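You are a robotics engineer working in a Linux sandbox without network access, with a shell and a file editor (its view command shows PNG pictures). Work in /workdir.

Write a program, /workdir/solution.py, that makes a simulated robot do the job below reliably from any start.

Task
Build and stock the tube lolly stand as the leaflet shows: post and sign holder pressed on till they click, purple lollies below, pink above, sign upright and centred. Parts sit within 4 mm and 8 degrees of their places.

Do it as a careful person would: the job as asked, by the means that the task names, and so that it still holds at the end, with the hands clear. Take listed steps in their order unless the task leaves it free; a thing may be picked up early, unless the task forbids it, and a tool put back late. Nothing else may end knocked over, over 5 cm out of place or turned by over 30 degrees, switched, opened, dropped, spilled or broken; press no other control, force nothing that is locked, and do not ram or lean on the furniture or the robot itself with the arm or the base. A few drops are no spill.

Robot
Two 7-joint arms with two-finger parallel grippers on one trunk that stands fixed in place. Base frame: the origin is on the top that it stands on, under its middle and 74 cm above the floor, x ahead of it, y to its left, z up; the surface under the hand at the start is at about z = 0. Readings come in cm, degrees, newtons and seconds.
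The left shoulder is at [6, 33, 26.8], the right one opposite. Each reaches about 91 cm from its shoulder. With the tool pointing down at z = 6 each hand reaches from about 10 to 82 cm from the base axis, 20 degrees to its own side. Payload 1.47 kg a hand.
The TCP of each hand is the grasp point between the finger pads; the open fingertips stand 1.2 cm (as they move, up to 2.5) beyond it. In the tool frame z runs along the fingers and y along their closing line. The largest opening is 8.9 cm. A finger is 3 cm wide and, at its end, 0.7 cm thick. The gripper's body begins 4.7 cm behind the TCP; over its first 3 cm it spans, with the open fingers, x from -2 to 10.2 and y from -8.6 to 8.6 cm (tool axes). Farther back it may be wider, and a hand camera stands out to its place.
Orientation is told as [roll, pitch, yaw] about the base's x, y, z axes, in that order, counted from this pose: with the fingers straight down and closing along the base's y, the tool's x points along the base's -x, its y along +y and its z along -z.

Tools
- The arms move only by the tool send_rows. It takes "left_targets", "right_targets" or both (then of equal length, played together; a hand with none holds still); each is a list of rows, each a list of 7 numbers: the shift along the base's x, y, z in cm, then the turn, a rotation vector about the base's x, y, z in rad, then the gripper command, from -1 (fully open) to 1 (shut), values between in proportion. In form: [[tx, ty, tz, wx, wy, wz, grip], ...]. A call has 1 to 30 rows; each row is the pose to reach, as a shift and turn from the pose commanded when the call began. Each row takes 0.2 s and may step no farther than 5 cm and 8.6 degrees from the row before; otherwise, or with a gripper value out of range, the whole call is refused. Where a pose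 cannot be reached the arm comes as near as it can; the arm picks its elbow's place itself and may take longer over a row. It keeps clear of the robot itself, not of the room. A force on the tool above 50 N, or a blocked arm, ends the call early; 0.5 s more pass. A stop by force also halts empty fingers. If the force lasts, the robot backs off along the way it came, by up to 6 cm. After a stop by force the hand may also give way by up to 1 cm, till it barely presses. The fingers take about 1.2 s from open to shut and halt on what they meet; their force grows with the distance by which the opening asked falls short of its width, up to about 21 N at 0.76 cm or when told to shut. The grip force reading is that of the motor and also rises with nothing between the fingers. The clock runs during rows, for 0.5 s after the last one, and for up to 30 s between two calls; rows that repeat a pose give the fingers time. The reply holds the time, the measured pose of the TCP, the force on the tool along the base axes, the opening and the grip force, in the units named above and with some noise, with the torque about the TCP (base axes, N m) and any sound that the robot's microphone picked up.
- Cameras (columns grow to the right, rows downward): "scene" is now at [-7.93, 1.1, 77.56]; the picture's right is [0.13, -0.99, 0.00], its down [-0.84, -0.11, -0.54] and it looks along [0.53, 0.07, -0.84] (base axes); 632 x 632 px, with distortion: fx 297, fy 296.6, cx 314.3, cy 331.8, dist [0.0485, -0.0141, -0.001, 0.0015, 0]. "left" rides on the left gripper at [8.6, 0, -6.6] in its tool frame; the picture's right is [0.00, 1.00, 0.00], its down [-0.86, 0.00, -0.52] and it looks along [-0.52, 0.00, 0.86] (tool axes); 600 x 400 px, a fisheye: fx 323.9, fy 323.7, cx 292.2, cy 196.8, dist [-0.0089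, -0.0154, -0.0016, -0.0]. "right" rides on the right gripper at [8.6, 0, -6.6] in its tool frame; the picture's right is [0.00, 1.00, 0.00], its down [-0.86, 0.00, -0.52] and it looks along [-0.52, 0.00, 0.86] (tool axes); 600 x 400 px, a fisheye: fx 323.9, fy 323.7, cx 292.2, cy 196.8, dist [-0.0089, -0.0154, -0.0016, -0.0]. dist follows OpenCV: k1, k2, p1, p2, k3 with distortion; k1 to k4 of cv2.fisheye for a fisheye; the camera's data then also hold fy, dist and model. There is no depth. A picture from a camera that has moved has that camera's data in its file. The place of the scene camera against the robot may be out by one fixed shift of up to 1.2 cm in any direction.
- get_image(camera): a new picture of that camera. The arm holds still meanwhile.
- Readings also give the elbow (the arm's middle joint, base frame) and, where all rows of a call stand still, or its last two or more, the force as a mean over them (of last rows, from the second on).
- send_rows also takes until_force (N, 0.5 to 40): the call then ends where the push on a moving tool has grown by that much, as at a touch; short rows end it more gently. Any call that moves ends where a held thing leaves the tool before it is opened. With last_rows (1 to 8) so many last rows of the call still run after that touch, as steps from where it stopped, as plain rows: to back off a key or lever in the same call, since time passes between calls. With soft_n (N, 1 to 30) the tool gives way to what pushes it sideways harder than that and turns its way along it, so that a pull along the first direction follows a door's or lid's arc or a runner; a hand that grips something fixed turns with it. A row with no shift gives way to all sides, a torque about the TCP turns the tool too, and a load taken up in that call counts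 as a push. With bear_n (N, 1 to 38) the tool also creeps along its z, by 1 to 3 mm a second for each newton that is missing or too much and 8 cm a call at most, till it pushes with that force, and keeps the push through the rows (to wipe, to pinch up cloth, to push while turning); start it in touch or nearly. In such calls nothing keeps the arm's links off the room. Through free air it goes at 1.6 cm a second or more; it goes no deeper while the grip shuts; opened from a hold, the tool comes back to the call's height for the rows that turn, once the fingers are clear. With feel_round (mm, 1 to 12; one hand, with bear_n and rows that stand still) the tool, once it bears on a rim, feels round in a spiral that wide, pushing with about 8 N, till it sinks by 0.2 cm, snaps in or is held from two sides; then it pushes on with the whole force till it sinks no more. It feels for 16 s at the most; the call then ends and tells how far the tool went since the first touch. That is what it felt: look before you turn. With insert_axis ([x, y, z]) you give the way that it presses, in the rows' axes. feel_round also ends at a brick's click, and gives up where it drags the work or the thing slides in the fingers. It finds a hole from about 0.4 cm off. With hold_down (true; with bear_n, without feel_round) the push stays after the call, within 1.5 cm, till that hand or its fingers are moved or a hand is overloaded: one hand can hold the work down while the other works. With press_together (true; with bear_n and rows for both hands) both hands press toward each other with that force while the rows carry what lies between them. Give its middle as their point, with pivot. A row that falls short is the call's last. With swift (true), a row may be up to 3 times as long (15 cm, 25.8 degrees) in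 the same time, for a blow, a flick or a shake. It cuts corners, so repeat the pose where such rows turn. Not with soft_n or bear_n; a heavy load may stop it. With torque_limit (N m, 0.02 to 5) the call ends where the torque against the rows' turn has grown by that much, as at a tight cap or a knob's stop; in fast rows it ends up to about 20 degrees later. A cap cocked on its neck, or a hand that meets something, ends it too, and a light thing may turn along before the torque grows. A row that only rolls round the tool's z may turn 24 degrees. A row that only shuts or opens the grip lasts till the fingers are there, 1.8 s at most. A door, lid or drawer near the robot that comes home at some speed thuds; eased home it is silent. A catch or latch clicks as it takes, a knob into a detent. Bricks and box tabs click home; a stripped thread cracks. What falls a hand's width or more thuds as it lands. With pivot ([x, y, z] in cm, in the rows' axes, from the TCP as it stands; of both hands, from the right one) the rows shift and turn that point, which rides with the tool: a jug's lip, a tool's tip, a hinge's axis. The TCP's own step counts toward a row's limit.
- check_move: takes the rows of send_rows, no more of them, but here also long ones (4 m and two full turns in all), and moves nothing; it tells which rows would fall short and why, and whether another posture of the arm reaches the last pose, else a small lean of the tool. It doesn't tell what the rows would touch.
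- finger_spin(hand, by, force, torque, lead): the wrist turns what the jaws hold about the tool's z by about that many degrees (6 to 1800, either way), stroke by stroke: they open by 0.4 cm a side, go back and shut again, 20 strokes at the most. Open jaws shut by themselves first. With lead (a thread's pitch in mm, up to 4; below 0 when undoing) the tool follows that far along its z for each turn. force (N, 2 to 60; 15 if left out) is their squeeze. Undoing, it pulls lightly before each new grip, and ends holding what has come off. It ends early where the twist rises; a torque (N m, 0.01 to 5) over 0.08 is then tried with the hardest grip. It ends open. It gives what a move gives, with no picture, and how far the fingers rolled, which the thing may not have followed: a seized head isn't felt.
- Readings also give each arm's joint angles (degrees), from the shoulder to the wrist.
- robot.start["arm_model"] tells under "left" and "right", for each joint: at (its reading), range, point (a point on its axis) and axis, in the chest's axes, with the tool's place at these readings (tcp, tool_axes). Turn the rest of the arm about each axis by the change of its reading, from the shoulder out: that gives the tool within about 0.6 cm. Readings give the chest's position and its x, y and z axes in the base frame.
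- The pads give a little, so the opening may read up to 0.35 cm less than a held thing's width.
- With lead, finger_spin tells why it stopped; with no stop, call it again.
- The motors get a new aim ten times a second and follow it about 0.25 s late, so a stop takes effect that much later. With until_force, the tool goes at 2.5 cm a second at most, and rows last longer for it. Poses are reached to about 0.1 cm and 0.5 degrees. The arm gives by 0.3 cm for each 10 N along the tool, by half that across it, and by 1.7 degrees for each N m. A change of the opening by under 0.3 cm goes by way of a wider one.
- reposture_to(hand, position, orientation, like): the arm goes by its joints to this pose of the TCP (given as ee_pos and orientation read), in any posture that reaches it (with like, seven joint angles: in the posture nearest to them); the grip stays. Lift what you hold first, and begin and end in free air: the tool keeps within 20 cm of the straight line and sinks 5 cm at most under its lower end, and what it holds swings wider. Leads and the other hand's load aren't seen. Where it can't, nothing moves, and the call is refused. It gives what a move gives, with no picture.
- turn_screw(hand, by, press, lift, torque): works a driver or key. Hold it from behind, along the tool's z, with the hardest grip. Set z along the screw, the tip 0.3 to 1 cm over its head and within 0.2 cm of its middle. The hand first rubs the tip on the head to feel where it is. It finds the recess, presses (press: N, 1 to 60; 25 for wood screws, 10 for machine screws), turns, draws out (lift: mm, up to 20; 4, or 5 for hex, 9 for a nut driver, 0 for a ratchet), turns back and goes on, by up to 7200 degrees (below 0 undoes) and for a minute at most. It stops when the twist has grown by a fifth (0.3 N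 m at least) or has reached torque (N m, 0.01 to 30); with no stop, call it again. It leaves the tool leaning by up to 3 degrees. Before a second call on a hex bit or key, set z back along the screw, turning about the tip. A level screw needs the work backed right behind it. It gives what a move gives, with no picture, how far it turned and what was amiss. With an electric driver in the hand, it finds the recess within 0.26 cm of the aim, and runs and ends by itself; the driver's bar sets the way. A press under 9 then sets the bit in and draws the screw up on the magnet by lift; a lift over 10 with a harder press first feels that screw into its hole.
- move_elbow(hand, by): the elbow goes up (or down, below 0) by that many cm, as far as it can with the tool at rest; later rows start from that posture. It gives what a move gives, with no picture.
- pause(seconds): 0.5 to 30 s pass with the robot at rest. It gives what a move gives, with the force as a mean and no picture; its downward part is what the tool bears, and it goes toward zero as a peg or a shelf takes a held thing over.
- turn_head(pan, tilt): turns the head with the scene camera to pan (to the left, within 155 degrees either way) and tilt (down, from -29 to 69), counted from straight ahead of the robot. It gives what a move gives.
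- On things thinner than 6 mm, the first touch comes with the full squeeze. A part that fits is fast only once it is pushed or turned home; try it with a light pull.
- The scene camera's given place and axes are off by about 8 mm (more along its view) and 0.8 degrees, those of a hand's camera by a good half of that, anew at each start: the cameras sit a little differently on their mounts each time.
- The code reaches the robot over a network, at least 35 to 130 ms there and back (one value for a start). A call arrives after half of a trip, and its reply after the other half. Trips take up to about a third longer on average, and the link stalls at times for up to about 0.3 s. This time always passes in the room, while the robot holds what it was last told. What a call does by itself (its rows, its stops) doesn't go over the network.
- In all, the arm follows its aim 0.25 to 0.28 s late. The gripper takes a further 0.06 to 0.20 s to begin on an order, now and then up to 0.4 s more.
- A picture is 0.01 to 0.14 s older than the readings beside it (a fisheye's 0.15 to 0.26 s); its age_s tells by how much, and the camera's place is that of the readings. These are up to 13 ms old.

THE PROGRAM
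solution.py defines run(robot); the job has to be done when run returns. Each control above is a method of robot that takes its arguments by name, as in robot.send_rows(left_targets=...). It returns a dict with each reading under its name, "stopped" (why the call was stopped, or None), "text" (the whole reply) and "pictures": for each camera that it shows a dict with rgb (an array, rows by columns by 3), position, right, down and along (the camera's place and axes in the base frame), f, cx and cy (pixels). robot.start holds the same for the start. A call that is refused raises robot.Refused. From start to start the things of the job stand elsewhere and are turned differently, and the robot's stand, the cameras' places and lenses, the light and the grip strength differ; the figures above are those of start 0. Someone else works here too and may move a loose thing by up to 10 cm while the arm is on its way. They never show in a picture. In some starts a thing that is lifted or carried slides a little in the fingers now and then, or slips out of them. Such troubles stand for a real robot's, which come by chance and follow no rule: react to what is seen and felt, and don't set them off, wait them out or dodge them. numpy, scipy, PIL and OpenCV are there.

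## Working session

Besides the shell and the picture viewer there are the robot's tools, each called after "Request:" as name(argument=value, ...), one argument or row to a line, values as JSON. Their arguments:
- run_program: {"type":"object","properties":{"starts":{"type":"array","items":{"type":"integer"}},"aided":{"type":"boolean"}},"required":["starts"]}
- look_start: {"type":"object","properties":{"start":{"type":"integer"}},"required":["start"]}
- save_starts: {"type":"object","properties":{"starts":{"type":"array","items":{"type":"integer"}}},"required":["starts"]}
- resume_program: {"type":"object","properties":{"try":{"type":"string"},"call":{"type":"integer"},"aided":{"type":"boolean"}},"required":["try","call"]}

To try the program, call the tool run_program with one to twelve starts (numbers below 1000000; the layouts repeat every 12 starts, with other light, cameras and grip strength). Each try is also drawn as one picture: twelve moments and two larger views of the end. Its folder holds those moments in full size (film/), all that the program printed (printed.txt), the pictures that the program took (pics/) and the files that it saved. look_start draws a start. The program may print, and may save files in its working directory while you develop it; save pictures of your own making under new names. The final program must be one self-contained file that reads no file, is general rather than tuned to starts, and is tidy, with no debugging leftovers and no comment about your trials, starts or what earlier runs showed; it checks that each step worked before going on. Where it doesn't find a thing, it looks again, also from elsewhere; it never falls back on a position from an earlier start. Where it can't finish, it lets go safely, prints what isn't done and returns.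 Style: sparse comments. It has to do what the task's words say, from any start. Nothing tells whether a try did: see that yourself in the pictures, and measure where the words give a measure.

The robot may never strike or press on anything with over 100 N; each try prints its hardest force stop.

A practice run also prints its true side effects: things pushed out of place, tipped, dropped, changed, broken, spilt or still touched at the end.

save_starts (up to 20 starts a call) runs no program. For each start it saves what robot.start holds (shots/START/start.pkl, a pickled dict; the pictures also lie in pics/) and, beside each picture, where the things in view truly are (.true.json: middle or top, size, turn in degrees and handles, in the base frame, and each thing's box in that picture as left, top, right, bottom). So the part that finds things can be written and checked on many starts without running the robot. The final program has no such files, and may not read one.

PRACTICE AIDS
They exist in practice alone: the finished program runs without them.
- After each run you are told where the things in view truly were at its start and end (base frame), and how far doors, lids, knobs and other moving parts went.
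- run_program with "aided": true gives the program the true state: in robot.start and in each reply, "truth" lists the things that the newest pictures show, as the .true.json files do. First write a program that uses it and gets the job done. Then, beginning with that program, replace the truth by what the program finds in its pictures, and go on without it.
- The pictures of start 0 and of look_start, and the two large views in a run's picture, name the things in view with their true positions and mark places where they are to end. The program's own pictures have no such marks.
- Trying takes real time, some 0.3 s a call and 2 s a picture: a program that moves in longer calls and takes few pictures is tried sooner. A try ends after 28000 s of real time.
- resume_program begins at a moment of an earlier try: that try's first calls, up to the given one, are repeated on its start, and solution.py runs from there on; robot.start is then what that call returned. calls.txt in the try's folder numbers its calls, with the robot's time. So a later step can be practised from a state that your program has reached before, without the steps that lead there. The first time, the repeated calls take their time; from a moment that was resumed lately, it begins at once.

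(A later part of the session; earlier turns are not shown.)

```bash
cd /workdir && cat src/d_motion.py src/e_arm.py
```

```text
# ---------------------------------------------------------------- robot model

CAMERA_AT = np.array([8.6, 0.0, -6.6])
CAMERA_PITCH = 31.2


def tool_axes(yaw, pitch=0.0):
    """Tool whose camera faces `yaw`; a positive pitch swings the fingers back towards the camera."""
    return turn("z", yaw) @ turn("y", pitch) @ TOOL_DOWN


def viewpoint(target, yaw, pitch, distance):
    """Tool pose from which the hand camera has `target` in the middle of its picture."""
    axes = tool_axes(yaw, pitch)
    along = axes @ turn("y", -CAMERA_PITCH)[:, 2]
    return frame(np.asarray(target, float) - distance * along - axes @ CAMERA_AT, axes)


def fingertip(width):
    """How far the fingertips stand beyond the TCP."""
    return np.sqrt(5.5 ** 2 - (width / 2 - 0.9) ** 2) - 3.0


def gripper_balls(width):
    """The gripper as balls (x, y, z, radius) in the tool frame."""
    tip, half = fingertip(width), width / 2
    knee = np.array([np.interp(width, [0, 4.5, 8.9], v) for v in ([4.4, 6.4, 7.8], [-4.2, -5.1, -6.6])])
    root = np.array([half + 1.1, tip - 4.5])
    balls = []
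    for side in (-1, 1):
        balls += [(x, side * (half + 0.35), tip - z, 0.36) for x in (-1.2, -0.6, 0, 0.6, 1.2) for z in (0.35, 0.9)]
        balls += [(x, side * (half + 0.65), tip - z, 0.68) for x in (-0.95, 0, 0.95) for z in (1.65, 2.6, 3.6)]
        for t in np.linspace(0, 1, 5):
            y, z = root + t * (knee - root)
            balls += [(x * (1 - t), side * y, z, 0.95) for x in (-0.7, 0.7)]
    balls += [(x, y, -6.0, 1.5) for x in (-1, 1) for y in (-4, -2, 0, 2, 4)]
    balls += [(0, y, -8.8, 3.2) for y in (-2.4, 0, 2.4)]
    balls += [(0, y, -12.5, 3.9) for y in (-1.4, 1.4)]
    balls += [(0, 0, -17, 5.2), (-3.8, 0, -9, 2.3), (-3.8, 0, -11, 2.3), (6, 0, -10.5, 1.5)]
    balls += [(9.0, y, -7.8, 2.1) for y in (-0.8, 0.8)]
    return np.array(balls)


class Chain:
    """Kinematics of one arm, for batches of joint angles in degrees."""

    # Balls round the right arm's links when it points straight up: link, place from the shoulder, radius.
    LINKS = np.array(
        [(1, 0, 0, 0, 5.5), (2, 0, 7, 0, 5.3), (2, 0, 8, 6, 4.7), (2, 0, 6.5, 12, 4.9), (2, 0, 1.5, 14, 5),
         (2, 0, 0, 19, 4.8), (3, 2, 0, 24, 5), (3, 5.2, 0, 29.3, 5.5), (4, 5.2, -7, 29.3, 5.2), (4, 2, -8, 35, 4.5),
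         (4, -1, -6.5, 40, 4.7), (4, -2.5, -1.5, 42, 4.8), (4, -2.5, 0, 47, 4.5), (5, -2.5, 0, 52, 4.5),
         (5, -2.5, 3, 57, 4.6), (5, -2.5, 5.5, 63.5, 4.6), (6, -2.5, -1, 63.5, 4.8), (6, -10.1, 0, 62, 4.8),
         (6, -10.1, 0, 67, 4.5)])

    def __init__(self, start, hand):
        model, chest = start["arm_model"][hand], np.array(start["chest position"], float)
        self.at, self.limits = np.array(model["at"], float), np.array(model["range"], float)
        self.points, self.axes = np.array(model["point"]) + chest, unit(np.array(model["axis"], float))
        self.cross = np.array([np.cross(np.eye(3), a) for a in self.axes])
        self.tool = frame(np.array(model["tcp"]) + chest, Rotation.from_matrix(np.array(model["tool_axes"]).T).as_matrix())
        self.shoulder, self.sense = self.points[0], np.sign(self.axes[0, 2])
        stretched = self.links(np.zeros((1, 7)))[0]
        self.ball_link = self.LINKS[:, 0].astype(int) - 1
        self.ball_at = np.array([inverse(stretched[j]) @ np.r_[self.shoulder + b[1:4] * (1, self.sense, 1), 1]
                                 for j, b in zip(self.ball_link, self.LINKS)])

    def links(self, q):
        angle = np.radians(q - self.at)[..., None, None]
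        rotation = np.eye(3) + np.sin(angle) * self.cross + (1 - np.cos(angle)) * (self.cross @ self.cross)
        m = np.zeros((len(q), 7, 4, 4))
        m[..., :3, :3], m[..., 3, 3] = rotation, 1
        m[..., :3, 3] = self.points - np.einsum("njab,jb->nja", rotation, self.points)
        for j in range(1, 7):
            m[:, j] = m[:, j - 1] @ m[:, j]
        return m

    def forward(self, q):
        return self.links(np.atleast_2d(q))[:, 6] @ self.tool

    def balls(self, q, tool_balls):
        """Centres of the links' balls and of the balls that ride on the tool."""
        m = self.links(q)
        tool = m[:, 6] @ self.tool
        return (np.einsum("nbij,bj->nbi", m[:, self.ball_link], self.ball_at)[..., :3],
                np.einsum("nij,bj->nbi", tool[:, :3, :3], tool_balls[:, :3]) + tool[:, None, :3, 3])

    def solve(self, poses, seed=None):
        """Elbow-up joint angles for tool poses, and which of them are reached inside the limits."""
        poses = np.asarray(poses).reshape(-1, 4, 4)
        if seed is None:
            q = np.tile([0.0, -10, 0, 110, 0, 70, 0], (len(poses), 1))
            wrist = poses[:, :3, 3] - 22 * poses[:, :3, 2] - self.shoulder
            q[:, 0] = self.sense * np.degrees(np.arctan2(wrist[:, 1], wrist[:, 0]))
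            spin = np.swapaxes(self.forward(q)[:, :3, :3], 1, 2) @ poses[:, :3, :3]
            roll = np.arctan2(spin[:, 1, 0] - spin[:, 0, 1], spin[:, 0, 0] + spin[:, 1, 1])
            q[:, 6] = np.degrees(roll) * np.sign(self.axes[6] @ self.tool[:3, 2])
        else:
            q = np.broadcast_to(seed, (len(poses), 7)).copy()
        miss, busy = np.ones(len(q)), np.arange(len(q))
        for _ in range(40):
            m = self.links(q[busy])
            tool = m[:, 6] @ self.tool
            error = np.c_[(poses[busy, :3, 3] - tool[:, :3, 3]) / 30,
                          rotvec(poses[busy, :3, :3] @ np.swapaxes(tool[:, :3, :3], 1, 2))]
            axes = np.einsum("njab,jb->nja", m[..., :3, :3], self.axes)
            pivots = np.einsum("njab,jb->nja", m[..., :3, :3], self.points) + m[..., :3, 3]
            jac = np.concatenate([np.cross(axes, tool[:, None, :3, 3] - pivots) / 30, axes], 2)
            if seed is None:
                jac[:, 2] = 0
            step = jac @ np.linalg.solve(np.swapaxes(jac, 1, 2) @ jac + 2e-4 * np.eye(6), error[..., None])
            step = np.degrees(step[..., 0])
            miss[busy] = np.linalg.norm(error, axis=1)
            q[busy] += step * np.minimum(1, 25 / (np.abs(step).max(1, keepdims=True) + 1e-9))
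            busy = busy[miss[busy] > 3e-4]
            if not len(busy):
                break
        if seed is None:
            q[:, [0, 4, 6]] = wrap(q[:, [0, 4, 6]])
        inside = ((q > self.limits[:, 0] + 5) & (q < self.limits[:, 1] - 5)).all(1)
        return q, inside & (miss < 2e-3)



# ---------------------------------------------------------------- moving

class Setback(Exception):
    """A step went wrong; the state of things has to be looked at again."""


class Table:
    """The things found so far, and the room round them."""

    def __init__(self):
        self.parts, self.columns, self.flanges = [Part("unseen", np.eye(4))], [], []
        self.right, self.left, self.back = -47.5, 55.0, 66.0

    def all(self, kind):
        return [p for p in self.parts if p.kind == kind]

    def one(self, kind):
        if not self.all(kind):
            raise Setback(f"the {kind} was not found")
        return self.all(kind)[0]

    def move(self, part, pose):
        """What is seated on a part moves with it."""
        for other in self.parts:
            if other.seat and other.seat.base == part.kind:
                self.move(other, pose @ inverse(part.pose) @ other.pose)
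        part.pose = pose

    def solids(self, but=()):
        return [s for p in self.parts if p not in but and not p.lost for s in p.solids()]

    def walls(self):
        """Whatever lies beyond the table's edges counts as wall."""
        return [box(300, 100, 0, 150, y=self.right - 50), box(300, 100, 0, 150, y=self.left + 50),
                box(100, 300, 0, 150, x=self.back + 50)]


def least_gap(solids, centres, radii, enough=8.0):
    """For each row of balls, its distance from the nearest solid."""
    least = np.full(len(centres), enough)
    for solid in solids:
        rough = np.abs(centres - solid.pose[:3, 3]) - np.abs(solid.pose[:3, :3]) @ solid.half
        rows, balls = np.nonzero(rough.max(-1) - radii < least[:, None])
        np.minimum.at(least, rows, solid.distance(centres[rows, balls]) - radii[balls])
    return least


class Link:
    """Calls the robot and keeps its latest readings."""

    def __init__(self, robot):
        self.robot, self.state, self.snaps = robot, robot.start, 0

    def call(self, name, **arguments):
        try:
            reply = getattr(self.robot, name)(**arguments)
        except self.robot.Refused as why:
            raise Setback(f"{name} was refused: {why}")
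        if "clock" in reply:
            self.state = reply
            self.snaps += any(sound in str(reply.get("heard")) for sound in ("snap", "click"))
        return reply


class Arm:
    WIDEST, CRUISE = 8.9, 10.0
    TUCKED = np.array([160.0, 0, -160, 80, 0, 115, 0])  # a rest with the shoulder's bulge turned outward

    def __init__(self, link, hand, table):
        self.link, self.hand, self.table = link, hand, table
        self.chain, self.camera = Chain(link.state, hand), Camera()
        self.other, self.grip, self.held, self.hold, self.shunned = None, -1.0, None, None, []
        self.rest = frame((41, self.chain.shoulder[1], 40), tool_axes(180))
        table.columns.append(cylinder(5, 0, 31, None, *self.chain.shoulder[:2]))
        table.flanges += [cylinder(radius, 0, top, None, *self.chain.shoulder[:2]) for radius, top in ((6.95, 10), (6.2, 16))]

    def reading(self, name):
        return np.array(self.link.state[f"{self.hand}_{name}"], float)

    @property
    def tool(self):
        return frame(self.reading("ee_pos"),
                     Rotation.from_euler("xyz", self.reading("orientation"), degrees=True).as_matrix() @ TOOL_DOWN)

    @property
    def joints(self):
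        return self.reading("joint angles")

    @property
    def width(self):
        return float(self.reading("width"))

    def load(self):
        """The held part as balls in the tool frame."""
        points = apply(self.hold, outline_points(self.held.kind)) if self.held else np.zeros((0, 3))
        return np.c_[points, np.full(len(points), 0.1)]

    def hand_balls(self):
        return np.vstack([gripper_balls(self.width), self.load()])

    def body(self, tucked=False):
        """The arm's links and gripper as ball centres and radii."""
        balls = self.hand_balls()
        links, tool = self.chain.balls((self.TUCKED if tucked else self.joints)[None], balls)
        return np.vstack([links[0], tool[0]]), np.r_[Chain.LINKS[:, 4], balls[:, 3]]

    def tool_gap(self, poses, balls, but=(), floor=-0.3):
        """Room round the gripper at these poses. Fingertips may come nearer to things than the rest."""
        poses = np.asarray(poses).reshape(-1, 4, 4)
        centres = np.einsum("nij,bj->nbi", poses[:, :3, :3], balls[:, :3]) + poses[:, None, :3, 3]
        radii = balls[:, 3] + 0.25 * np.maximum(balls[:, 3] - 0.7, 0)
        room = self.table.solids((*but, self.held)) + self.table.walls() + self.table.flanges + TRUNK
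        return np.minimum(least_gap(room, centres, radii), (centres[..., 2] - radii).min(1) - floor)

    def link_gap(self, q, balls, other_tucked=False):
        """Room round the links at these joint angles, and between this arm and itself or the other."""
        links, tool = self.chain.balls(q, balls)
        radii = Chain.LINKS[:, 4]
        least = least_gap(self.table.solids([self.held]) + TRUNK, links[:, 5:], radii[5:]) - 1
        least = np.minimum(least, least_gap(self.table.walls(), links[:, 4:], radii[4:]))
        least = np.minimum(least, (links[:, 5:, 2] - radii[5:]).min(1) - 1)
        big = (balls[:, 3] > 0.9) | (np.arange(len(balls)) % 4 == 0)
        outer, outer_radii = np.concatenate([links[:, 15:], tool[:, big]], 1), np.r_[radii[15:], balls[big, 3]]
        least = np.minimum(least, least_gap(self.table.columns, outer, outer_radii) - 0.7)
        own = np.linalg.norm(outer[:, :, None] - links[:, None, :6], axis=-1) - outer_radii[:, None] - radii[:6]
        least = np.minimum(least, own.min((1, 2)) - 0.7)
        centres, sizes = self.other.body(other_tucked)
        keep = (sizes > 0.9) | (np.arange(len(sizes)) % 4 == 0)
        mine, my_radii = np.concatenate([links[:, 6:15], outer], 1), np.r_[radii[6:15], outer_radii]
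        apart = cdist(mine.reshape(-1, 3), centres[keep]) - sizes[keep]
        return np.minimum(least, (apart.min(1).reshape(len(q), -1) - my_radii).min(1) - 1.5)

    def rows(self, rows, **options):
        reply = self.link.call("send_rows", **{f"{self.hand}_targets": [[*map(float, r), self.grip] for r in rows]}, **options)
        self.check_hold(reply)
        return reply

    def check_hold(self, reply):
        if self.held:
            self.held.pose = self.tool @ self.hold
            if "left the tool" in str(reply["stopped"]) or self.width < 0.5 * self.held_width:
                part, self.held.lost = self.held, True
                self.open_to(self.held_width + 1.0)
                raise Setback(f"the {part.kind} slipped out of the fingers")

    def glide(self, goal, step=2.5, **options):
        """Straight to a pose. Returns why the move was stopped, if it was."""
        while True:
            start = self.tool
            distance, angle = gap(start, goal)
            count = max(1, int(np.ceil(max(distance / step, angle / min(7.5, 3 * step)))))
            whole = np.r_[goal[:3, 3] - start[:3, 3], rotvec(goal[:3, :3] @ start[:3, :3].T)]
            stopped = self.rows([whole * (i + 1) / count for i in range(min(count, 30))], **options)["stopped"]
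            if stopped or count <= 30 or gap(self.tool, goal)[0] > distance - 5 * step:
                return stopped

    def reach(self, goal, step=2.5, within=0.3, **options):
        """Straight to a pose through free air, and there to within so many cm."""
        for _ in range(4):
            distance, angle = gap(self.tool, goal)
            if distance < within and angle < 8 * within:
                return
            stopped = self.glide(goal, step, **options)
            if stopped:
                raise Setback(f"the {self.hand} hand was stopped on its way: {stopped}")
        distance, angle = gap(self.tool, goal)
        if distance > within + 0.15 or angle > 8 * within + 1:
            raise Setback(f"the {self.hand} hand fell short by {distance:.1f} cm and {angle:.0f} degrees")

    def bear(self, force, rows, **options):
        """Creep straight down till the tool bears with that force."""
        return self.rows([np.zeros(6)] * rows, bear_n=force, insert_axis=[0, 0, -1], **options)

    def open_to(self, width):
        self.held, self.grip = None, float(np.clip(1 - 2 * width / self.WIDEST, -1, 1))
        self.rows([np.zeros(6)] * 2)

    def shut(self):
        self.grip = 1.0
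        self.rows([np.zeros(6)])
        self.rows([np.zeros(6)] * 2)

    def take(self, part, hold):
        self.held, self.hold, self.held_width = part, hold, self.width
        part.pose, part.seat = self.tool @ hold, None

    def hop(self, q):
        """By the joints, in stretches short enough to stay near the straight line."""
        start = self.joints
        for pieces in range(1, 7):
            places = self.chain.forward(np.linspace(start, q, 6 * pieces + 1))[:, :3, 3]
            bows = np.vstack([places[i:i + 7] - np.linspace(places[i], places[i + 6], 7) for i in range(0, 6 * pieces, 6)])
            if np.linalg.norm(bows, axis=1).max() < 12 and bows[:, 2].min() > -3:
                break
        for stop in np.linspace(start, q, pieces + 1)[1:]:
            pose = self.chain.forward(stop)[0]
            angles = Rotation.from_matrix(pose[:3, :3] @ TOOL_DOWN).as_euler("xyz", degrees=True)
            try:
                reply = self.link.call("reposture_to", hand=self.hand, position=pose[:3, 3].tolist(),
                                       orientation=angles.tolist(), like=stop.tolist())
            except Setback:
                for q in np.linspace(self.joints, stop, 2 + int(np.abs(stop - self.joints).max() / 10))[1:]:
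                    self.reach(self.chain.forward(q)[0], within=1.0)
                continue
            self.check_hold(reply)
            if reply["stopped"] or gap(self.tool, pose)[0] > 2:
                raise Setback(f"the {self.hand} arm did not get to its posture: {reply['stopped']}")

    def is_near(self, goal):
        """Whether a short straight way leads to the goal, above the small things and with room."""
        (distance, angle), balls = gap(self.tool, goal), self.hand_balls()
        if distance > 15 or angle > 25 or abs(self.joints[2]) > 45:
            return False
        poses = [between(self.tool, goal, t) for t in np.linspace(0, 1, 8)]
        q, fine = self.chain.solve(poses, self.joints)
        return (fine.all() and min(apply(p, balls[:, :3])[:, 2].min() for p in poses) > self.CRUISE
                and min(self.tool_gap(poses, balls).min(), self.link_gap(q, balls).min()) > 1.5)

    def route(self, goal):
        """A way up, across by the joints and down to the goal that has room; None if there is none."""
        balls, here = self.hand_balls(), self.tool

        def room(q):
            return np.minimum(self.tool_gap(self.chain.forward(q), balls), self.link_gap(q, balls))

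        def climb(pose, seed):
            """Poses on the way up from a pose, straight or along the tool, with their joint angles."""
            found = []
            for way in (UP, -pose[:3, 2]) if pose[2, 2] > -0.97 else (UP,):
                poses = [shifted(pose, way * h) for h in range(0, 33, 2)]
                q, fine = self.chain.solve(poses, seed)
                gaps = room(q)
                fine = np.logical_and.accumulate(fine & (gaps > min(gaps[0] - 0.1, 0.8)))
                fine[0] |= seed is not None
                found += [(2 * i, poses[i], q[i], gaps[i]) for i in range(0, 17, 2) if fine[i]]
            return [f for f in found if apply(f[1], balls[:, :3])[:, 2].min() > self.CRUISE] or found

        def passage(*stops):
            legs = [np.linspace(a, b, 3 + int(np.abs(b - a)[:6].max() / 3 + abs(b - a)[6] / 12)) for a, b in zip(stops, stops[1:])]
            return room(np.vstack(legs)).min()

        pairs = sorted(itertools.product(climb(here, self.joints), climb(goal, None)),
                       key=lambda p: max(p[0][0], p[1][0]) + 0.3 * (p[0][0] + p[1][0]))
        best, least = None, min([1.0] + [max(p[k][3] for p in pairs) - 0.2 for k in (0, 1) if pairs])
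        for detour in (False, True):
            for a, b in pairs[::5] if detour else pairs:
                for via in self.detours(a[2], b[2]) if detour else [()]:
                    if least < min(a[3], b[3], 2.5) and passage(a[2], *via, b[2]) > least:
                        best, least = (a[1], [*via, b[2]]), passage(a[2], *via, b[2])
            if best:
                return best

    def detours(self, a, b):
        """Postures high over the table in which the arm can swing and the hand can roll."""
        for away in (36, 48):
            q = self.chain.solve(frame((*(self.chain.shoulder[:2] + (away, 0)), 42), tool_axes(180)))[0][0]
            for share in ((0.5,), (0.15, 0.85)):
                yield [np.r_[a[0] + t * (b[0] - a[0]), q[1:6], a[6] + t * (b[6] - a[6])] for t in share]
            yield [np.r_[q[:6], a[6]], np.r_[q[:6], b[6]]]

    def try_travel(self, goal, within=0.3):
        distance, angle = gap(self.tool, goal)
        if (distance > 0.5 or angle > 2) and not self.is_near(goal):
            route = self.route(goal)
            if route is None:
                return False
            self.reach(route[0], within=1.0)
            for q in route[1]:
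                self.hop(q)
        self.reach(goal, within=within, **({"until_force": 8} if self.held and goal[2, 3] < self.tool[2, 3] - 1 else {}))
        return True

    def travel(self, goal, within=0.3):
        """Go to a pose, if need be after the other arm has made way. False if there is no way."""
        if self.try_travel(goal, within):
            return True
        if not self.other.try_travel(self.other.rest, 1.0):
            return False
        if self.try_travel(goal, within):
            return True
        self.other.hop(self.TUCKED)
        return self.try_travel(goal, within)

    def can_reach(self, goal):
        """Whether the robot itself sees a straight way to the goal."""
        row = [*map(float, np.r_[goal[:3, 3] - self.tool[:3, 3], rotvec(goal[:3, :3] @ self.tool[:3, :3].T)]), self.grip]
        short = re.search(r"short by ([\d.]+) cm", self.link.call("check_move", **{f"{self.hand}_targets": [row]})["text"])
        return not short or float(short[1]) < 0.4

    def park(self):
        for _ in range(4):
            if self.travel(self.rest, 1.0):
                break
            self.glide(shifted(self.tool, 8 * UP), until_force=6)
        else:
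            raise Setback(f"there is no free way for the {self.hand} arm")
        if not self.held and self.grip > -1:
            self.open_to(self.WIDEST)

    def look(self):
        time.sleep(0.3)  # a picture is older than its readings, so let the arm settle
        picture = self.link.call("get_image", camera=self.hand)["pictures"][self.hand]
        centres, radii = self.other.body()
        limbs = [cylinder(r, z - r, z + r, None, x, y) for (x, y, z), r in zip(centres, radii) if r > 2]
        screens = finger_solids(self.tool, self.width) + finger_solids(self.other.tool, self.other.width)
        return View(picture, self.camera, screens + limbs + self.table.columns + TRUNK)
```

```bash
cd /workdir && cat src/f_plan.py src/g_job.py | cut -c1-200 | head -300
```

```text
# ---------------------------------------------------------------- choosing grasps

# Height of the gripped spot, how far the fingertips go past it, the width there, and how the jaws stand to the part.
ACROSS, SIDEWAYS, ENDWISE = np.eye(3), turn("z", 90), turn("x", 90)
GRIPS = {
    "post": [(12.2, 1.3, 0.83, ACROSS), (8.6, 1.0, 2.06, ACROSS), (8.6, 1.0, 2.06, SIDEWAYS)],
    "tier": [(1.9, 0.8, 2.05, ACROSS)],
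    "holder": [(6.9, 1.3, 1.4, ACROSS), (6.9, 1.3, 4.0, SIDEWAYS)],
    "sign": [(7.6, 1.4, 0.3, ACROSS)],
} | dict.fromkeys(LOLLIES, [(6.6, 1.3, 2.12, ACROSS)])
LYING_GRIPS = {
    "post": [(height, 1.0, 2.06, turn("z", yaw)) for height in (8.6, 5.0) for yaw in range(0, 180, 30)],
    "holder": [(3.9, 0.6, 1.3, SIDEWAYS), (3.9, 0.6, 1.3, ACROSS), (0.9, 0.6, 2.05, SIDEWAYS), (0.9, 0.6, 1.6, ACROSS)],
} | dict.fromkeys(LOLLIES, [(4.0, 1.3, 2.12, ACROSS), (1.2, 1.3, 2.12, ACROSS), (4.0, 0.9, 8.0, ENDWISE)])


class Grasp:
    """A way for one arm to take a part: the tool's pose in the part's frame, and the openings."""

    def __init__(self, arm, kind, grip, pitch, depth, cost, aside=0.0):
        height, _, self.width, jaws = grip
        axes = jaws @ tool_axes(0, pitch)
        self.arm, self.kind, self.cost = arm, kind, cost
        self.pose = frame(height * UP + axes[:, 2] * (depth - fingertip(self.width)) + aside * np.sign(pitch) * jaws[:, 0], axes)
        self.opening = min(self.width + (0.6 if kind == "tier" else 0.9 if aside else 1.6), Arm.WIDEST)


def grasps_of(arm, part):
    """A lying part is gripped aslant so that it can be stood up, or else from above."""
    kind, lying = part.kind, lean_of(part.pose) > 30
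    for rank, grip in enumerate(GRIPS[kind] + LYING_GRIPS.get(kind, []) * int(lying)):
        if not lying:
            for pitch in (0, -15, 15, -30, 30, -45, 45, -60, 60):
                for less, aside in ((0, 0), (0.6, 0), (0.3, 0.8))[:3 if pitch else 2]:
                    cost = abs(pitch) / 15 + 0.2 * (pitch > 0) + 3 * rank + 2 * less + 3 * aside
                    yield Grasp(arm, kind, grip, pitch, grip[1] - less, cost, aside)
        elif grip[3] is ENDWISE:
            yield Grasp(arm, kind, grip, 0, grip[1], 12)
        else:
            for pitch, bite in itertools.product((-45, 45, -30, 30, -60, 60, -90, 90, -120, 120), (1.3, 0.85, 0.55)):
                depth = (bite - 1.5 * abs(np.cos(np.radians(pitch)))) / abs(np.sin(np.radians(pitch)))
                yield Grasp(arm, kind, grip, pitch, depth, abs(abs(pitch) - 45) / 30 + min(rank, 2) + 3 * (1.3 - bite))


def likenesses(kind):
    """Turns that leave a part as it is."""
    return [upright(0, 0, 0, yaw) for yaw in range(0, 360, 15 if kind in LOLLIES else 180)]


def backed(pose, by):
    return pose @ frame((0, 0, -by))


def pose_costs(arm, poses, opening, but):
    """What speaks against each tool pose: little room on the way in and out, joints near their limits, or a failure there."""
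    balls = gripper_balls(opening)
    costs = np.full(len(poses), np.inf)
    gaps = np.array([8.0 * (p[2, 2] < -0.2 and (apply(p, balls[:, :3])[:, 2] - 1.25 * balls[:, 3]).min() > -0.05) for p in poses])
    own = [s for part in but for s in part.solids()]
    for by in (0, 2, 5):
        alive = np.nonzero(gaps > 0.25)[0]
        if len(alive):
            gaps[alive] = np.minimum(gaps[alive], arm.tool_gap([backed(poses[i], by) for i in alive], balls, but, -8))
    alive = [i for i in np.nonzero(gaps > 0.25)[0]
             if least_gap(own, apply(poses[i], balls[:, :3])[None], balls[:, 3] + 0.3 * (balls[:, 3] > 0.9))[0] > 0.05]
    if len(alive):
        ways = [[poses[i], backed(poses[i], 7), shifted(poses[i], 7 * UP)] for i in alive]
        q, fine = arm.chain.solve(ways)
        room = arm.link_gap(q, balls, other_tucked=True).reshape(-1, 3).min(1)
        q, fine = q.reshape(-1, 3, 7), fine.reshape(-1, 3).all(1)
        fine &= (room > 0.1) & (np.ptp(q, axis=1).max(1) < 45)
        slack = np.minimum(q - arm.chain.limits[:, 0], arm.chain.limits[:, 1] - q).min((1, 2))
        roll, wrist = np.abs(q[..., 6]).max(1), np.abs(q[..., 5]).min(1)
        strain = ramp(-slack, -15, -5) + 2 * ramp(roll, 140, 170) + roll / 400 + 2 * ramp(-wrist, -30, -8)
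        strain += 3 * ramp(np.abs(q[:, 0, 0]), 100, 140)
        strain += [6 * sum(np.less(gap(poses[i], failed), (8, 25)).all() for failed in arm.shunned) for i in alive]
        crowding = 4 * ramp(-gaps[alive], -1.5, -0.25) + ramp(-gaps[alive], -4, -1.5) + 2 * ramp(-room, -4, -0.5) + 4 * ramp(-room, -1, 0)
        stretch = np.linalg.norm([poses[i][:2, 3] - arm.chain.shoulder[:2] for i in alive], axis=1)
        across = -np.sign(arm.chain.shoulder[1]) * np.array([poses[i][1, 3] for i in alive])
        costs[alive] = np.where(fine, strain + crowding + 2 * ramp(stretch, 45, 75) + 3 * ramp(across, 3, 33), np.inf)
    return costs


def best_turn(arm, kind, places, in_part, opening, but):
    """The cheapest of the tool poses that hold a part at one of `places`: its cost, and the part's pose."""
    turned = [place @ same for place in places for same in likenesses(kind)]
    costs = pose_costs(arm, [t @ in_part for t in turned], opening, but)
    return costs.min(), turned[costs.argmin()]


def plan_grasp(arms, part, goals, support=(), least=np.inf):
    """The grasp that suits both where a part is and where it has to go, if there is one that costs less than `least`."""
    best = None
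    for grasp in sorted((g for arm in arms for g in grasps_of(arm, part)), key=lambda g: g.cost):
        if grasp.cost >= least:
            break
        cost, source = best_turn(grasp.arm, part.kind, [part.pose], grasp.pose, grasp.opening, [part])
        if grasp.cost + cost < least:
            cost += best_turn(grasp.arm, part.kind, goals, grasp.pose, grasp.width + 0.8, [part, *support])[0]
            if grasp.cost + cost < least:
                best, least = grasp, grasp.cost + cost
                best.part, best.source, best.total = part, source, least
    return best


def choose_viewpoint(arm, target, wishes, but=()):
    """Of the wishes (cost, yaw, pitch, distance), the best free pose with a clear sight of the target."""
    wishes = np.array(wishes, float)
    poses = np.array([viewpoint(target, *w[1:]) for w in wishes])
    balls = arm.hand_balls()
    q, fine = arm.chain.solve(poses)
    room = np.minimum(arm.tool_gap(poses, balls), arm.link_gap(q, balls))
    eyes = poses[:, :3, :3] @ CAMERA_AT + poses[:, :3, 3]
    sight = target + unit(eyes - target)[:, None] * np.linspace(3.0, wishes[:, 3] - 6, 12).T[..., None]
    centres, radii = arm.other.body()
    clear = (cdist(sight.reshape(-1, 3), centres) - radii).min(1).reshape(len(q), -1).min(1)
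    clear = np.minimum(clear, least_gap(arm.table.solids(but) + arm.table.columns + TRUNK, sight, np.zeros(12)))
    costs = wishes[:, 0] + 4 * ramp(-clear, -1.2, 0) + 2 * ramp(-room, -4, -2) + np.abs(q - arm.joints).max(1) / 250
    costs += 2 * ramp(-np.abs(q[:, 5]), -25, -8)
    return [poses[i] for i in np.argsort(costs) if fine[i] and room[i] > 2][:3]


# ---------------------------------------------------------------- the job

# The leaflet's steps: the part, what it goes on, its places there, and how deep it enters.
STEPS = [("purple", "foot", [(*cup, 1.8) for cup in FOOT_CUPS], 1.4),
         ("post", "foot", [(0, 0, 2.0)], 1.8),
         ("tier", "foot", [(0, 0, 12.6)], 4.05),
         ("holder", "foot", [(0, 0, 15.06)], 1.6),
         ("pink", "tier", [(*cup, 0.4) for cup in TIER_CUPS], 1.4),
         ("sign", "foot", [(0, 0, 21.35)], 1.5)]
SNAP_ON = ("post", "holder")
HOME_DEPTH = {"post": 1.8, "sign": 1.4}

# Views that cover the table: the spot looked at, and the camera's yaw, pitch and distance.
OUTLOOKS = {
    "left": [((24, 38, 0), 180, 5, 46), ((14, 46, 0), -140, 8, 44), ((40, 42, 0), -90, 12, 46), ((46, 16, 5), 20, 0, 46),
             ((38, 8, 0), -90, 5, 48), ((14, 15, 0), -130, 5, 46), ((22, 8, 0), 180, 5, 46)],
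    "right": [((22, -32, 0), 180, 5, 46), ((40, -38, 0), -90, 0, 46), ((46, -12, 5), -20, 0, 46), ((36, -8, 0), 90, 5, 48),
              ((14, -16, 0), 165, -8, 50), ((22, -4, 0), 180, 5, 46)]}


class Seat:
    """A place for a part on another part, its base, or else on the table."""

    def __init__(self, table, kind, base, place, entry):
        self.table, self.kind, self.base, self.place, self.entry = table, kind, base, place, entry

    @property
    def pose(self):
        return self.table.one(self.base).pose @ self.place if self.base else self.place

    def holds(self, pose):
        return gap(self.pose, pose)[0] < 0.35 and lean_of(pose) < 6


class Job:
    PATIENCE = 8

    def __init__(self, robot):
        self.link, self.table, self.calibrated, self.misses, self.homes = Link(robot), Table(), False, 0, {}
        self.arms = [Arm(self.link, hand, self.table) for hand in HANDS]
        self.arms[0].other, self.arms[1].other = self.arms[::-1]
        self.seats = [Seat(self.table, kind, base, frame(place), entry) for kind, base, places, entry in STEPS for place in places]

    def empty_seats(self):
        return [s for s in self.seats if all(p.seat is not s for p in self.table.parts)]

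    def work(self):
        """Look, build, and look again, after a setback as at the end."""
        for _ in range(14):
            try:
                self.take_stock(self.survey())
                if not self.empty_seats():
                    return
                for _ in range(20):
                    if seats := self.empty_seats():
                        self.fill([s for s in seats if s.kind == seats[0].kind])
            except Setback as why:
                print(f"Setback: {why}.")
                if self.misses >= self.PATIENCE:
                    return

    # ------------------------------------------------------------ looking

    def survey(self):
        """Pictures of the whole table by each empty hand, from other sides when something was missed before."""
        swing, views = (0, 30, -30, 55, -55)[self.misses % 5], []
        for arm in sorted(self.arms, key=lambda a: a.tool[2, 3]):
            arm.park()
        for arm in [a for a in self.arms if not a.held] or self.arms:
            for spot, yaw, pitch, distance in OUTLOOKS[arm.hand]:
                if any(arm.try_travel(viewpoint(spot, y, pitch, distance), 1.0) for y in (yaw + swing, yaw)):
                    views.append(arm.look())
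                    views[-1].learn_table()
            arm.park()
        if not self.calibrated:
            self.table.right, self.table.left = table_edge(views, -1) or self.table.right, table_edge(views, 1) or self.table.left
        return views

    def search(self, views):
        return Search(views, (-10, self.table.right), (70, self.table.left))

    def take_stock(self, views):
        """Confirm each part in its seat or where it was, and search for the rest."""
        table = self.table
        if not self.calibrated:
            self.calibrate_roughly(views)
        search = self.search(views)
        for kind, count in STOCK.items():
            old = [p for p in table.all(kind) if all(p is not arm.held for arm in self.arms)]
            table.parts = [p for p in table.parts if p not in old]
            for part in self.confirmed(search, kind, old):
                if len(table.all(kind)) < count and all(differ(kind, part.pose, p.pose, 1.5, 180) for p in table.all(kind)):
                    table.parts.append(part)
            while len(table.all(kind)) < count and (fit := search.find(kind, table.solids())):
                table.parts.append(Part(kind, fit.pose))
                if kind in HOME_DEPTH and lean_of(fit.pose) < 1:
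                    self.homes[kind] = Seat(table, kind, None, fit.pose, HOME_DEPTH[kind])
                    if kind == "sign":
                        table.parts = [p for p in table.parts if p.kind != "rest"] + [Part("rest", shifted(fit.pose, -0.6 * UP))]
            if kind == "foot" and old and table.all(kind):
                table.move(old[0], table.one(kind).pose)
        if not self.calibrated:
            self.calibrate_closely(views)

    def confirmed(self, search, kind, old):
        """The parts of a kind that the views show in seats, or where they last were."""
        others, waiting = self.table.solids(), {s.kind for s in self.empty_seats() if s.kind != kind}
        for seat in self.seats:
            if seat.kind in waiting:
                break
            if seat.kind == kind and self.table.all(seat.base):
                was = next((p for p in old if p.seat is seat), None)
                pose = was.pose if was else seat.pose
                views = search.views_of(kind, pose)
                fit = views and fit_part(views, kind, pose, (0.15, 0.15, 0.3, 0, 0, 2), (6, 4, 2), others)
                if was and (kind in (*SNAP_ON, "tier") or not fit or fit.count < 25 or fit.support > 0.15):
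                    yield was
                elif fit and fit.support > 0.35:
                    yield Part(kind, fit.pose, seat if kind not in SNAP_ON and seat.holds(fit.pose) else None)
        for part in old:
            if not part.seat and not part.lost:
                views = search.views_of(kind, part.pose)
                fit = views and refit(views, kind, part.pose, others)
                if fit and fit.support > 0.3:
                    yield Part(kind, news(fit, views, part, others))
                elif not fit or fit.count < 25:
                    yield part

    def calibrate_roughly(self, views):
        """The round plates of the foot and the tier tell how the cameras sit on their mounts."""
        search, plates = self.search(views), []
        for kind in ("foot", "tier"):
            share = search.share("teal", [s for plate in plates for s in plate.solids()])
            plates += [Part(kind + " plate", pose) for _, pose in search.guesses(kind, share, rests(kind, False), 1)]
        if len(plates) < 2:
            self.misses += 1
            raise Setback("the foot and the tier were not both seen")
        calibrate(views, plates, (14, 8, 4))
        self.table.parts = [p for p in self.table.parts if p.kind != "unseen"]

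    def calibrate_closely(self, views):
        foot, views = self.table.one("foot"), list(views)
        for arm in self.arms:
            for yaw in (0, 90, 180, 270):
                wishes = [(abs(swing) / 30 + abs(pitch - 5) / 20 + far / 5, yaw + swing, pitch, 22 + far)
                          for swing in (-30, -15, 0, 15, 30) for pitch in (-10, 5, 20) for far in (0, 5)]
                if any(arm.try_travel(pose, 1.0) for pose in choose_viewpoint(arm, foot.pose[:3, 3] + 2 * UP, wishes, [foot])):
                    views.append(arm.look())
            arm.park()
        plates = [foot, *self.table.all("tier")]
        calibrate(views, plates, (6, 3, 2), self.table.solids(plates))
        self.calibrated = True

    def sight_stand(self, views):
        """Refit the foot and the tier on it. A stand that is not where it was is a setback."""
        astray = []
        for base in self.table.all("foot") + [tier for tier in self.table.all("tier") if tier.seat]:
            others = self.table.solids([base])
            fit = fit_part(views, base.kind, base.pose, (0.25, 0.25, 0, 0, 0, 2), (8, 4, 2), others)
            if fit.support > 0.25:
                self.table.move(base, news(fit, views, base, others))
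            astray.append(fit.support <= 0.25 and fit.count > 25)
        if all(astray):
            raise Setback("the stand is not where it was")

    def sight_hold(self, arm, views):
        """Refit how a part sits in the fingers: it may have slid along the pads or swung between them."""
        part, others = arm.held, self.table.solids([arm.held])
        pads = arm.tool @ frame((0, 0, fingertip(arm.width) - 1.2))

        def fit_from(slide, swing):
            pose = pads @ frame(rotation=turn("y", swing)) @ inverse(pads) @ part.pose @ frame((0, 0, -slide))
            fit = fit_part(views, part.kind, pose, (0.2, 0.03, 0.3, 0.3, 4, 0.3), (8, 4, 2), others, pads)
            return fit.support - 0.07 * bool(slide or swing), fit.pose

        support, pose = max((fit_from(*start) for start in ((0, 0), (0.5, 0), (1.1, 0), (0, -7), (0, 7))), key=lambda f: f[0])
```

```bash
cd /workdir && cat src/f_plan.py src/g_job.py | cut -c1-200 | tail -n +301
```

```text
        if support > 0.2:
            part.pose, arm.hold = pose, inverse(arm.tool) @ pose

    def call_witness(self, arm, seat):
        """The other hand comes to watch from the side, if it can, and best with the base as the background."""
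        spot = seat.pose[:3, 3] + (seat.entry + 0.7) * UP
        facing = np.degrees(np.arctan2(arm.tool[1, 1], arm.tool[0, 1]))
        inward = unit(seat.pose[:2, :2] @ -seat.place[:2, 3]) * (seat.kind in LOLLIES)
        wishes = [(abs(wrap(yaw - facing, 180)) / 30 + abs(pitch + 15) / 30 + far / 10 - inward @ turn("z", yaw)[:2, 0],
                   yaw, pitch, 22 + far) for yaw in range(0, 360, 15) for pitch in (0, -15, -25) for far in (0, 6, 12)]
        return any(arm.other.try_travel(pose, 1.0) for pose in choose_viewpoint(arm.other, spot, wishes, [arm.held]))

    # ------------------------------------------------------------ handling

    def fill(self, seats):
        """Bring one part to one of these seats, or at least a step nearer."""
        kind = seats[0].kind
        arm = min((a for a in self.arms if a.held), key=lambda a: a.held.kind != kind, default=None)
        if not arm:
            loose = [p for p in self.table.all(kind) if not p.seat]
            grasp = self.plan(loose, seats) or self.lift_obstacle(loose) and self.plan(loose, seats)
            if not grasp:
                raise Setback(f"no way was found to grasp the {kind} part" if loose else f"no {kind} part was found")
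            if not self.pick(grasp):
                return
            arm = grasp.arm
        if not (arm.held.kind == kind and self.place(arm, seats) or self.place(arm, self.spare_seats(arm.held))):
            raise Setback(f"the {arm.held.kind} part could not be put down")

    def plan(self, parts, seats):
        """The best grasp that gets one of the parts into a seat, or else to where it can be taken anew."""
        arms, best = [a for a in self.arms if not a.held], None
        for direct in (True, False):
            for part in parts:
                if goals := [s.pose for s in (seats if direct else self.spare_seats(part))]:
                    best = plan_grasp(arms, part, goals, self.nearby(part.kind), best.total if best else np.inf) or best
            self.misses += direct and not best
            if best or self.misses >= self.PATIENCE:
                break
        return best

    def lift_obstacle(self, parts):
        """One hand lifts a loose neighbour that leaves the other no room to grasp."""
        loose = [p for p in self.table.parts if p.kind in GRIPS and not p.seat and not p.lost]
        pairs = [(gap(part.pose, obstacle.pose)[0], part, obstacle) for part in parts for obstacle in loose if obstacle is not part]
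        for _, part, obstacle in sorted(pairs, key=lambda p: p[0])[:4]:
            obstacle.lost = True
            freed = [plan_grasp([arm.other], part, [part.pose]) for arm in self.arms]
            obstacle.lost = False
            lifts = [(lift.total + grasp.total, lift) for arm, grasp in zip(self.arms, freed)
                     if grasp and (lift := plan_grasp([arm], obstacle, [obstacle.pose]))]
            if lifts and self.misses < self.PATIENCE:
                return self.pick(min(lifts, key=lambda option: option[0])[1])
        return False

    def nearby(self, kind):
        """What comes between the fingers as a part goes on."""
        return self.table.all("post") if kind == "tier" else []

    def spare_seats(self, part):
        """Where a part can be put down to be taken anew: where it came from, or standing or lying in the clear."""
        kind, others = part.kind, self.table.solids([a.held for a in self.arms])
        seats, outline = [self.homes[kind]] if kind in self.homes else [], outline_points(kind)
        attitudes = [] if kind in HOME_DEPTH else [turn("z", yaw) for yaw in ((0,) if kind in LOLLIES else (0, 90))]
        if kind in LYING_GRIPS and lean_of(part.pose) > 30:
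            level = turn("y", 90) @ axes_along(part.pose[:3, 2], -UP).T @ part.pose[:3, :3]
            attitudes += [turn("z", yaw) @ level for yaw in range(0, 360, 60)]
        spots = np.mgrid[20:48:2, -40:44:2, 1:2].reshape(3, -1).T.astype(float)
        merit = np.minimum(distance_to(others, spots), 10) - np.linalg.norm(spots - (32, 0, 1), axis=1) / 15
        for _ in range(3):
            spot = spots[merit.argmax()]
            merit[np.linalg.norm(spots - spot, axis=1) < 10] = -np.inf
            for rotation in attitudes:
                points = outline @ rotation.T
                pose = frame((*(spot - points.mean(0))[:2], -points[:, 2].min()), rotation)
                if distance_to(others, apply(pose, outline)).min() > 2:
                    seats.append(Seat(self.table, kind, None, pose, 0.0))
        goals = [s.pose for s in self.empty_seats() if s.kind == kind and self.table.all(s.base)]
        return [s for s in seats if goals and plan_grasp(self.arms, Part(kind, s.pose), goals, self.nearby(kind), 7)] or seats

    def pick(self, grasp):
        """False if the grasp has to be planned anew, as there is no way to it or a closer look tells against it."""
        arm, part = grasp.arm, grasp.part
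        aim = grasp.source @ grasp.pose
        arm.other.park()
        if np.linalg.norm(aim[:2, 3] - arm.other.chain.shoulder[:2]) < 24:
            arm.other.hop(Arm.TUCKED)
        arm.open_to(grasp.opening)
        views = []
        if part.kind in ("sign", "post") or lean_of(part.pose) > 1:
            views = [arm.look() for side in (-6, 6) if arm.try_travel(aim @ frame((0, side, -9)), 1.0)]
        if not arm.travel(backed(aim, 7)):
            arm.shunned.append(aim)
            return False
        views.append(arm.look())
        others = self.table.solids([part])
        fit = (best_spin(views, part.kind, grasp.source, others) if part.kind == "post" else
               refit(views, part.kind, grasp.source, others, 0.5, (16, 8, 4, 2)))
        if fit.support < 0.25 or fit.each[-1] < 0.2 and part.kind != "sign":
            part.lost = True
            raise Setback(f"the {part.kind} part is not where it was")
        part.pose, aim = fit.pose, fit.pose @ grasp.pose
        if np.isinf(pose_costs(arm, [aim], grasp.opening, [part])[0]) and differ(part.kind, fit.pose, grasp.source, 0.3, 4):
            return False
        if not arm.can_reach(aim):
            arm.shunned.append(aim)
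            return False
        try:
            self.seize(grasp, aim)
        except Setback:
            arm.shunned.append(aim)
            arm.open_to(grasp.opening)
            arm.glide(backed(aim, 7))
            raise
        return True

    @staticmethod
    def seize(grasp, aim):
        arm, part = grasp.arm, grasp.part
        arm.reach(backed(aim, 4), within=0.2)
        arm.reach(aim, 0.5, 0.2, until_force=4)
        arm.shut()
        if abs(arm.width - grasp.width) > 0.4 or arm.width < 0.05:
            raise Setback(f"the fingers shut to {arm.width:.1f} cm on the {part.kind} part")
        planned, seen = inverse(grasp.pose), inverse(arm.tool) @ part.pose
        arm.take(part, shifted(planned, (seen - planned)[:3, 3] * (1, 0, 1)))
        if arm.glide(shifted(arm.tool, 3.5 * UP), 0.5, until_force=10):
            raise Setback(f"the {part.kind} part did not come free")

    def place(self, arm, seats):
        """Put the held part into the seat that suits the hold best. False if none suits or it does not go in."""
        part = arm.held

        def aim(height):
            return shifted(seat.pose @ likeness @ inverse(arm.hold), height * UP)

        for _ in range(4):
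            choices = [(*best_turn(arm, part.kind, [s.pose], inverse(arm.hold), arm.width + 0.8, [part, *self.nearby(part.kind)]), s)
                       for s in seats]
            cost, pose, seat = min(choices, key=lambda c: c[0], default=(np.inf, None, None))
            if np.isinf(cost):
                return False
            likeness = inverse(seat.pose) @ pose
            if arm.travel(aim(seat.entry + 2.0)):
                break
            arm.shunned.append(aim(0))
        else:
            return False
        watchers = [arm] + [arm.other] * (not arm.other.held and self.call_witness(arm, seat))
        for _ in range(5):
            self.line_up(arm, seat, watchers, aim)
            if self.push_home(arm, seat):
                break
            arm.glide(shifted(arm.tool, (seat.pose[2, 3] + seat.entry + 1.0 - part.pose[2, 3]) * UP), 0.5)
        else:
            return False
        arm.open_to(arm.width + (0.6 if part.kind == "tier" else 0.9))
        part.pose, part.seat = seat.pose @ likeness, seat if seat in self.seats else None
        arm.reach(backed(arm.tool, 6), 1.5, 0.5)
        if part.seat and part.kind not in SNAP_ON:
            views, others = [a.look() for a in watchers], self.table.solids([part])
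            fit = fit_part(views, part.kind, part.pose, (0.2, 0.2, 0, 3 * (part.kind == "sign"), 0, 3), (6, 3, 2), others)
            if fit.support < 0.2 and fit.count > 25:
                part.seat = None
                raise Setback(f"the {part.kind} part does not show in its place")
            if part.kind == "sign":
                self.centre_sign(arm, part, aim(0))
            else:
                part.pose = news(fit, views, part, others)
        return True

    def centre_sign(self, arm, sign, grip):
        """The sign is loose in its slot: measure it from both sides, and pinch it upright and to the middle if it is off."""
        middle, facing = apply(sign.pose, 4.5 * UP), yaw_of(sign.pose) + 90
        for _ in range(3):
            views = []
            for side in (-40, 40):
                wishes = [(abs(swing) / 15 + abs(pitch + 15) / 30 + far / 10, facing + back + side + swing, pitch, 24 + far)
                          for back in (0, 180) for swing in (-15, 0, 15) for pitch in (0, -15, -25) for far in (0, 6)]
                if any(arm.other.try_travel(pose, 1.0) for pose in choose_viewpoint(arm.other, middle, wishes, [sign])):
                    views.append(arm.other.look())
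            fit = views and fit_part(views, "sign", sign.pose, (0.3, 0.15, 0.1, 3, 1, 2), (8, 4, 2), self.table.solids([sign]))
            if not fit or fit.support < 0.3:
                return
            off = apply(inverse(sign.pose) @ fit.pose, 4.5 * UP)[:2]
            if np.linalg.norm(off) < 0.24:
                return
            arm.reach(shifted(grip, off[0] * sign.pose[:3, 0]), 0.5, 0.1, until_force=4)
            arm.shut()
            arm.reach(grip, 0.1, 0.1, until_force=4)
            arm.open_to(1.5)
            arm.reach(backed(grip, 6), 1.5, 0.5)

    def line_up(self, arm, seat, watchers, aim):
        """Bring the held part just above its seat, till a look no longer changes the aim much."""
        for _ in range(3):
            place, hold = aim(0) @ arm.hold, arm.hold
            views = [a.look() for a in watchers]
            if seat.base:
                self.sight_stand(views)
            self.sight_hold(arm, views)
            goal = aim(seat.entry + 0.5)
            for _ in range(3):
                miss = (goal @ arm.hold - arm.held.pose)[:3, 3]
                if np.linalg.norm(miss * (1, 1, 0.5)) > 0.13 or gap(arm.tool, goal)[1] > 1:
                    if stopped := arm.glide(goal, 0.6, **({"until_force": 4} if miss[2] < -0.5 else {})):
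                        raise Setback(f"the {arm.held.kind} part met something: {stopped}")
            if gap(place, aim(0) @ arm.hold)[0] < 0.35 and gap(hold, arm.hold)[0] < 0.35:
                return

    def push_home(self, arm, seat):
        """Feel for the opening and, once the part has entered, press it home."""
        part, snaps = arm.held, self.link.snaps
        snap_on = part.kind in SNAP_ON and seat in self.seats

        def height():
            return part.pose[2, 3] - seat.pose[2, 3]

        if not seat.entry:
            arm.bear(2, 12)
            return height() < 0.8
        arm.bear(4, 5 + int(6 * seat.entry))
        if height() > seat.entry - 0.4:
            arm.bear(8 if snap_on else 4, 3, feel_round=5)
        if not snap_on and height() > 0.15:
            arm.bear(4, 8)
        if not snap_on:
            return height() < 0.6
        for force in (15, 22, 30):
            if self.link.snaps == snaps and height() < seat.entry - 0.1:
                arm.bear(force, 10)
        if self.link.snaps == snaps and height() < 0.4:
            return bool(arm.glide(shifted(arm.tool, 0.6 * UP), 0.1, until_force=2.5))
        return self.link.snaps > snaps

    def finish(self):
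        """Leave nothing in the fingers and the hands clear, and tell what is not done."""
        for arm in self.arms:
            try:
                if arm.held and not self.place(arm, self.spare_seats(arm.held)):
                    arm.glide(shifted(arm.tool, -arm.tool[2, 3] * UP), 0.5, until_force=3)
                    arm.open_to(arm.width + 1.0)
                arm.park()
            except Setback as why:
                print(f"Could not clear the {arm.hand} hand, as {why}.")
        left = [seat.kind for seat in self.empty_seats()]
        print("Not done: " + ", ".join(left) if left else "The stand is built and stocked.")


def run(robot):
    job = Job(robot)
    job.work()
    job.finish()
```

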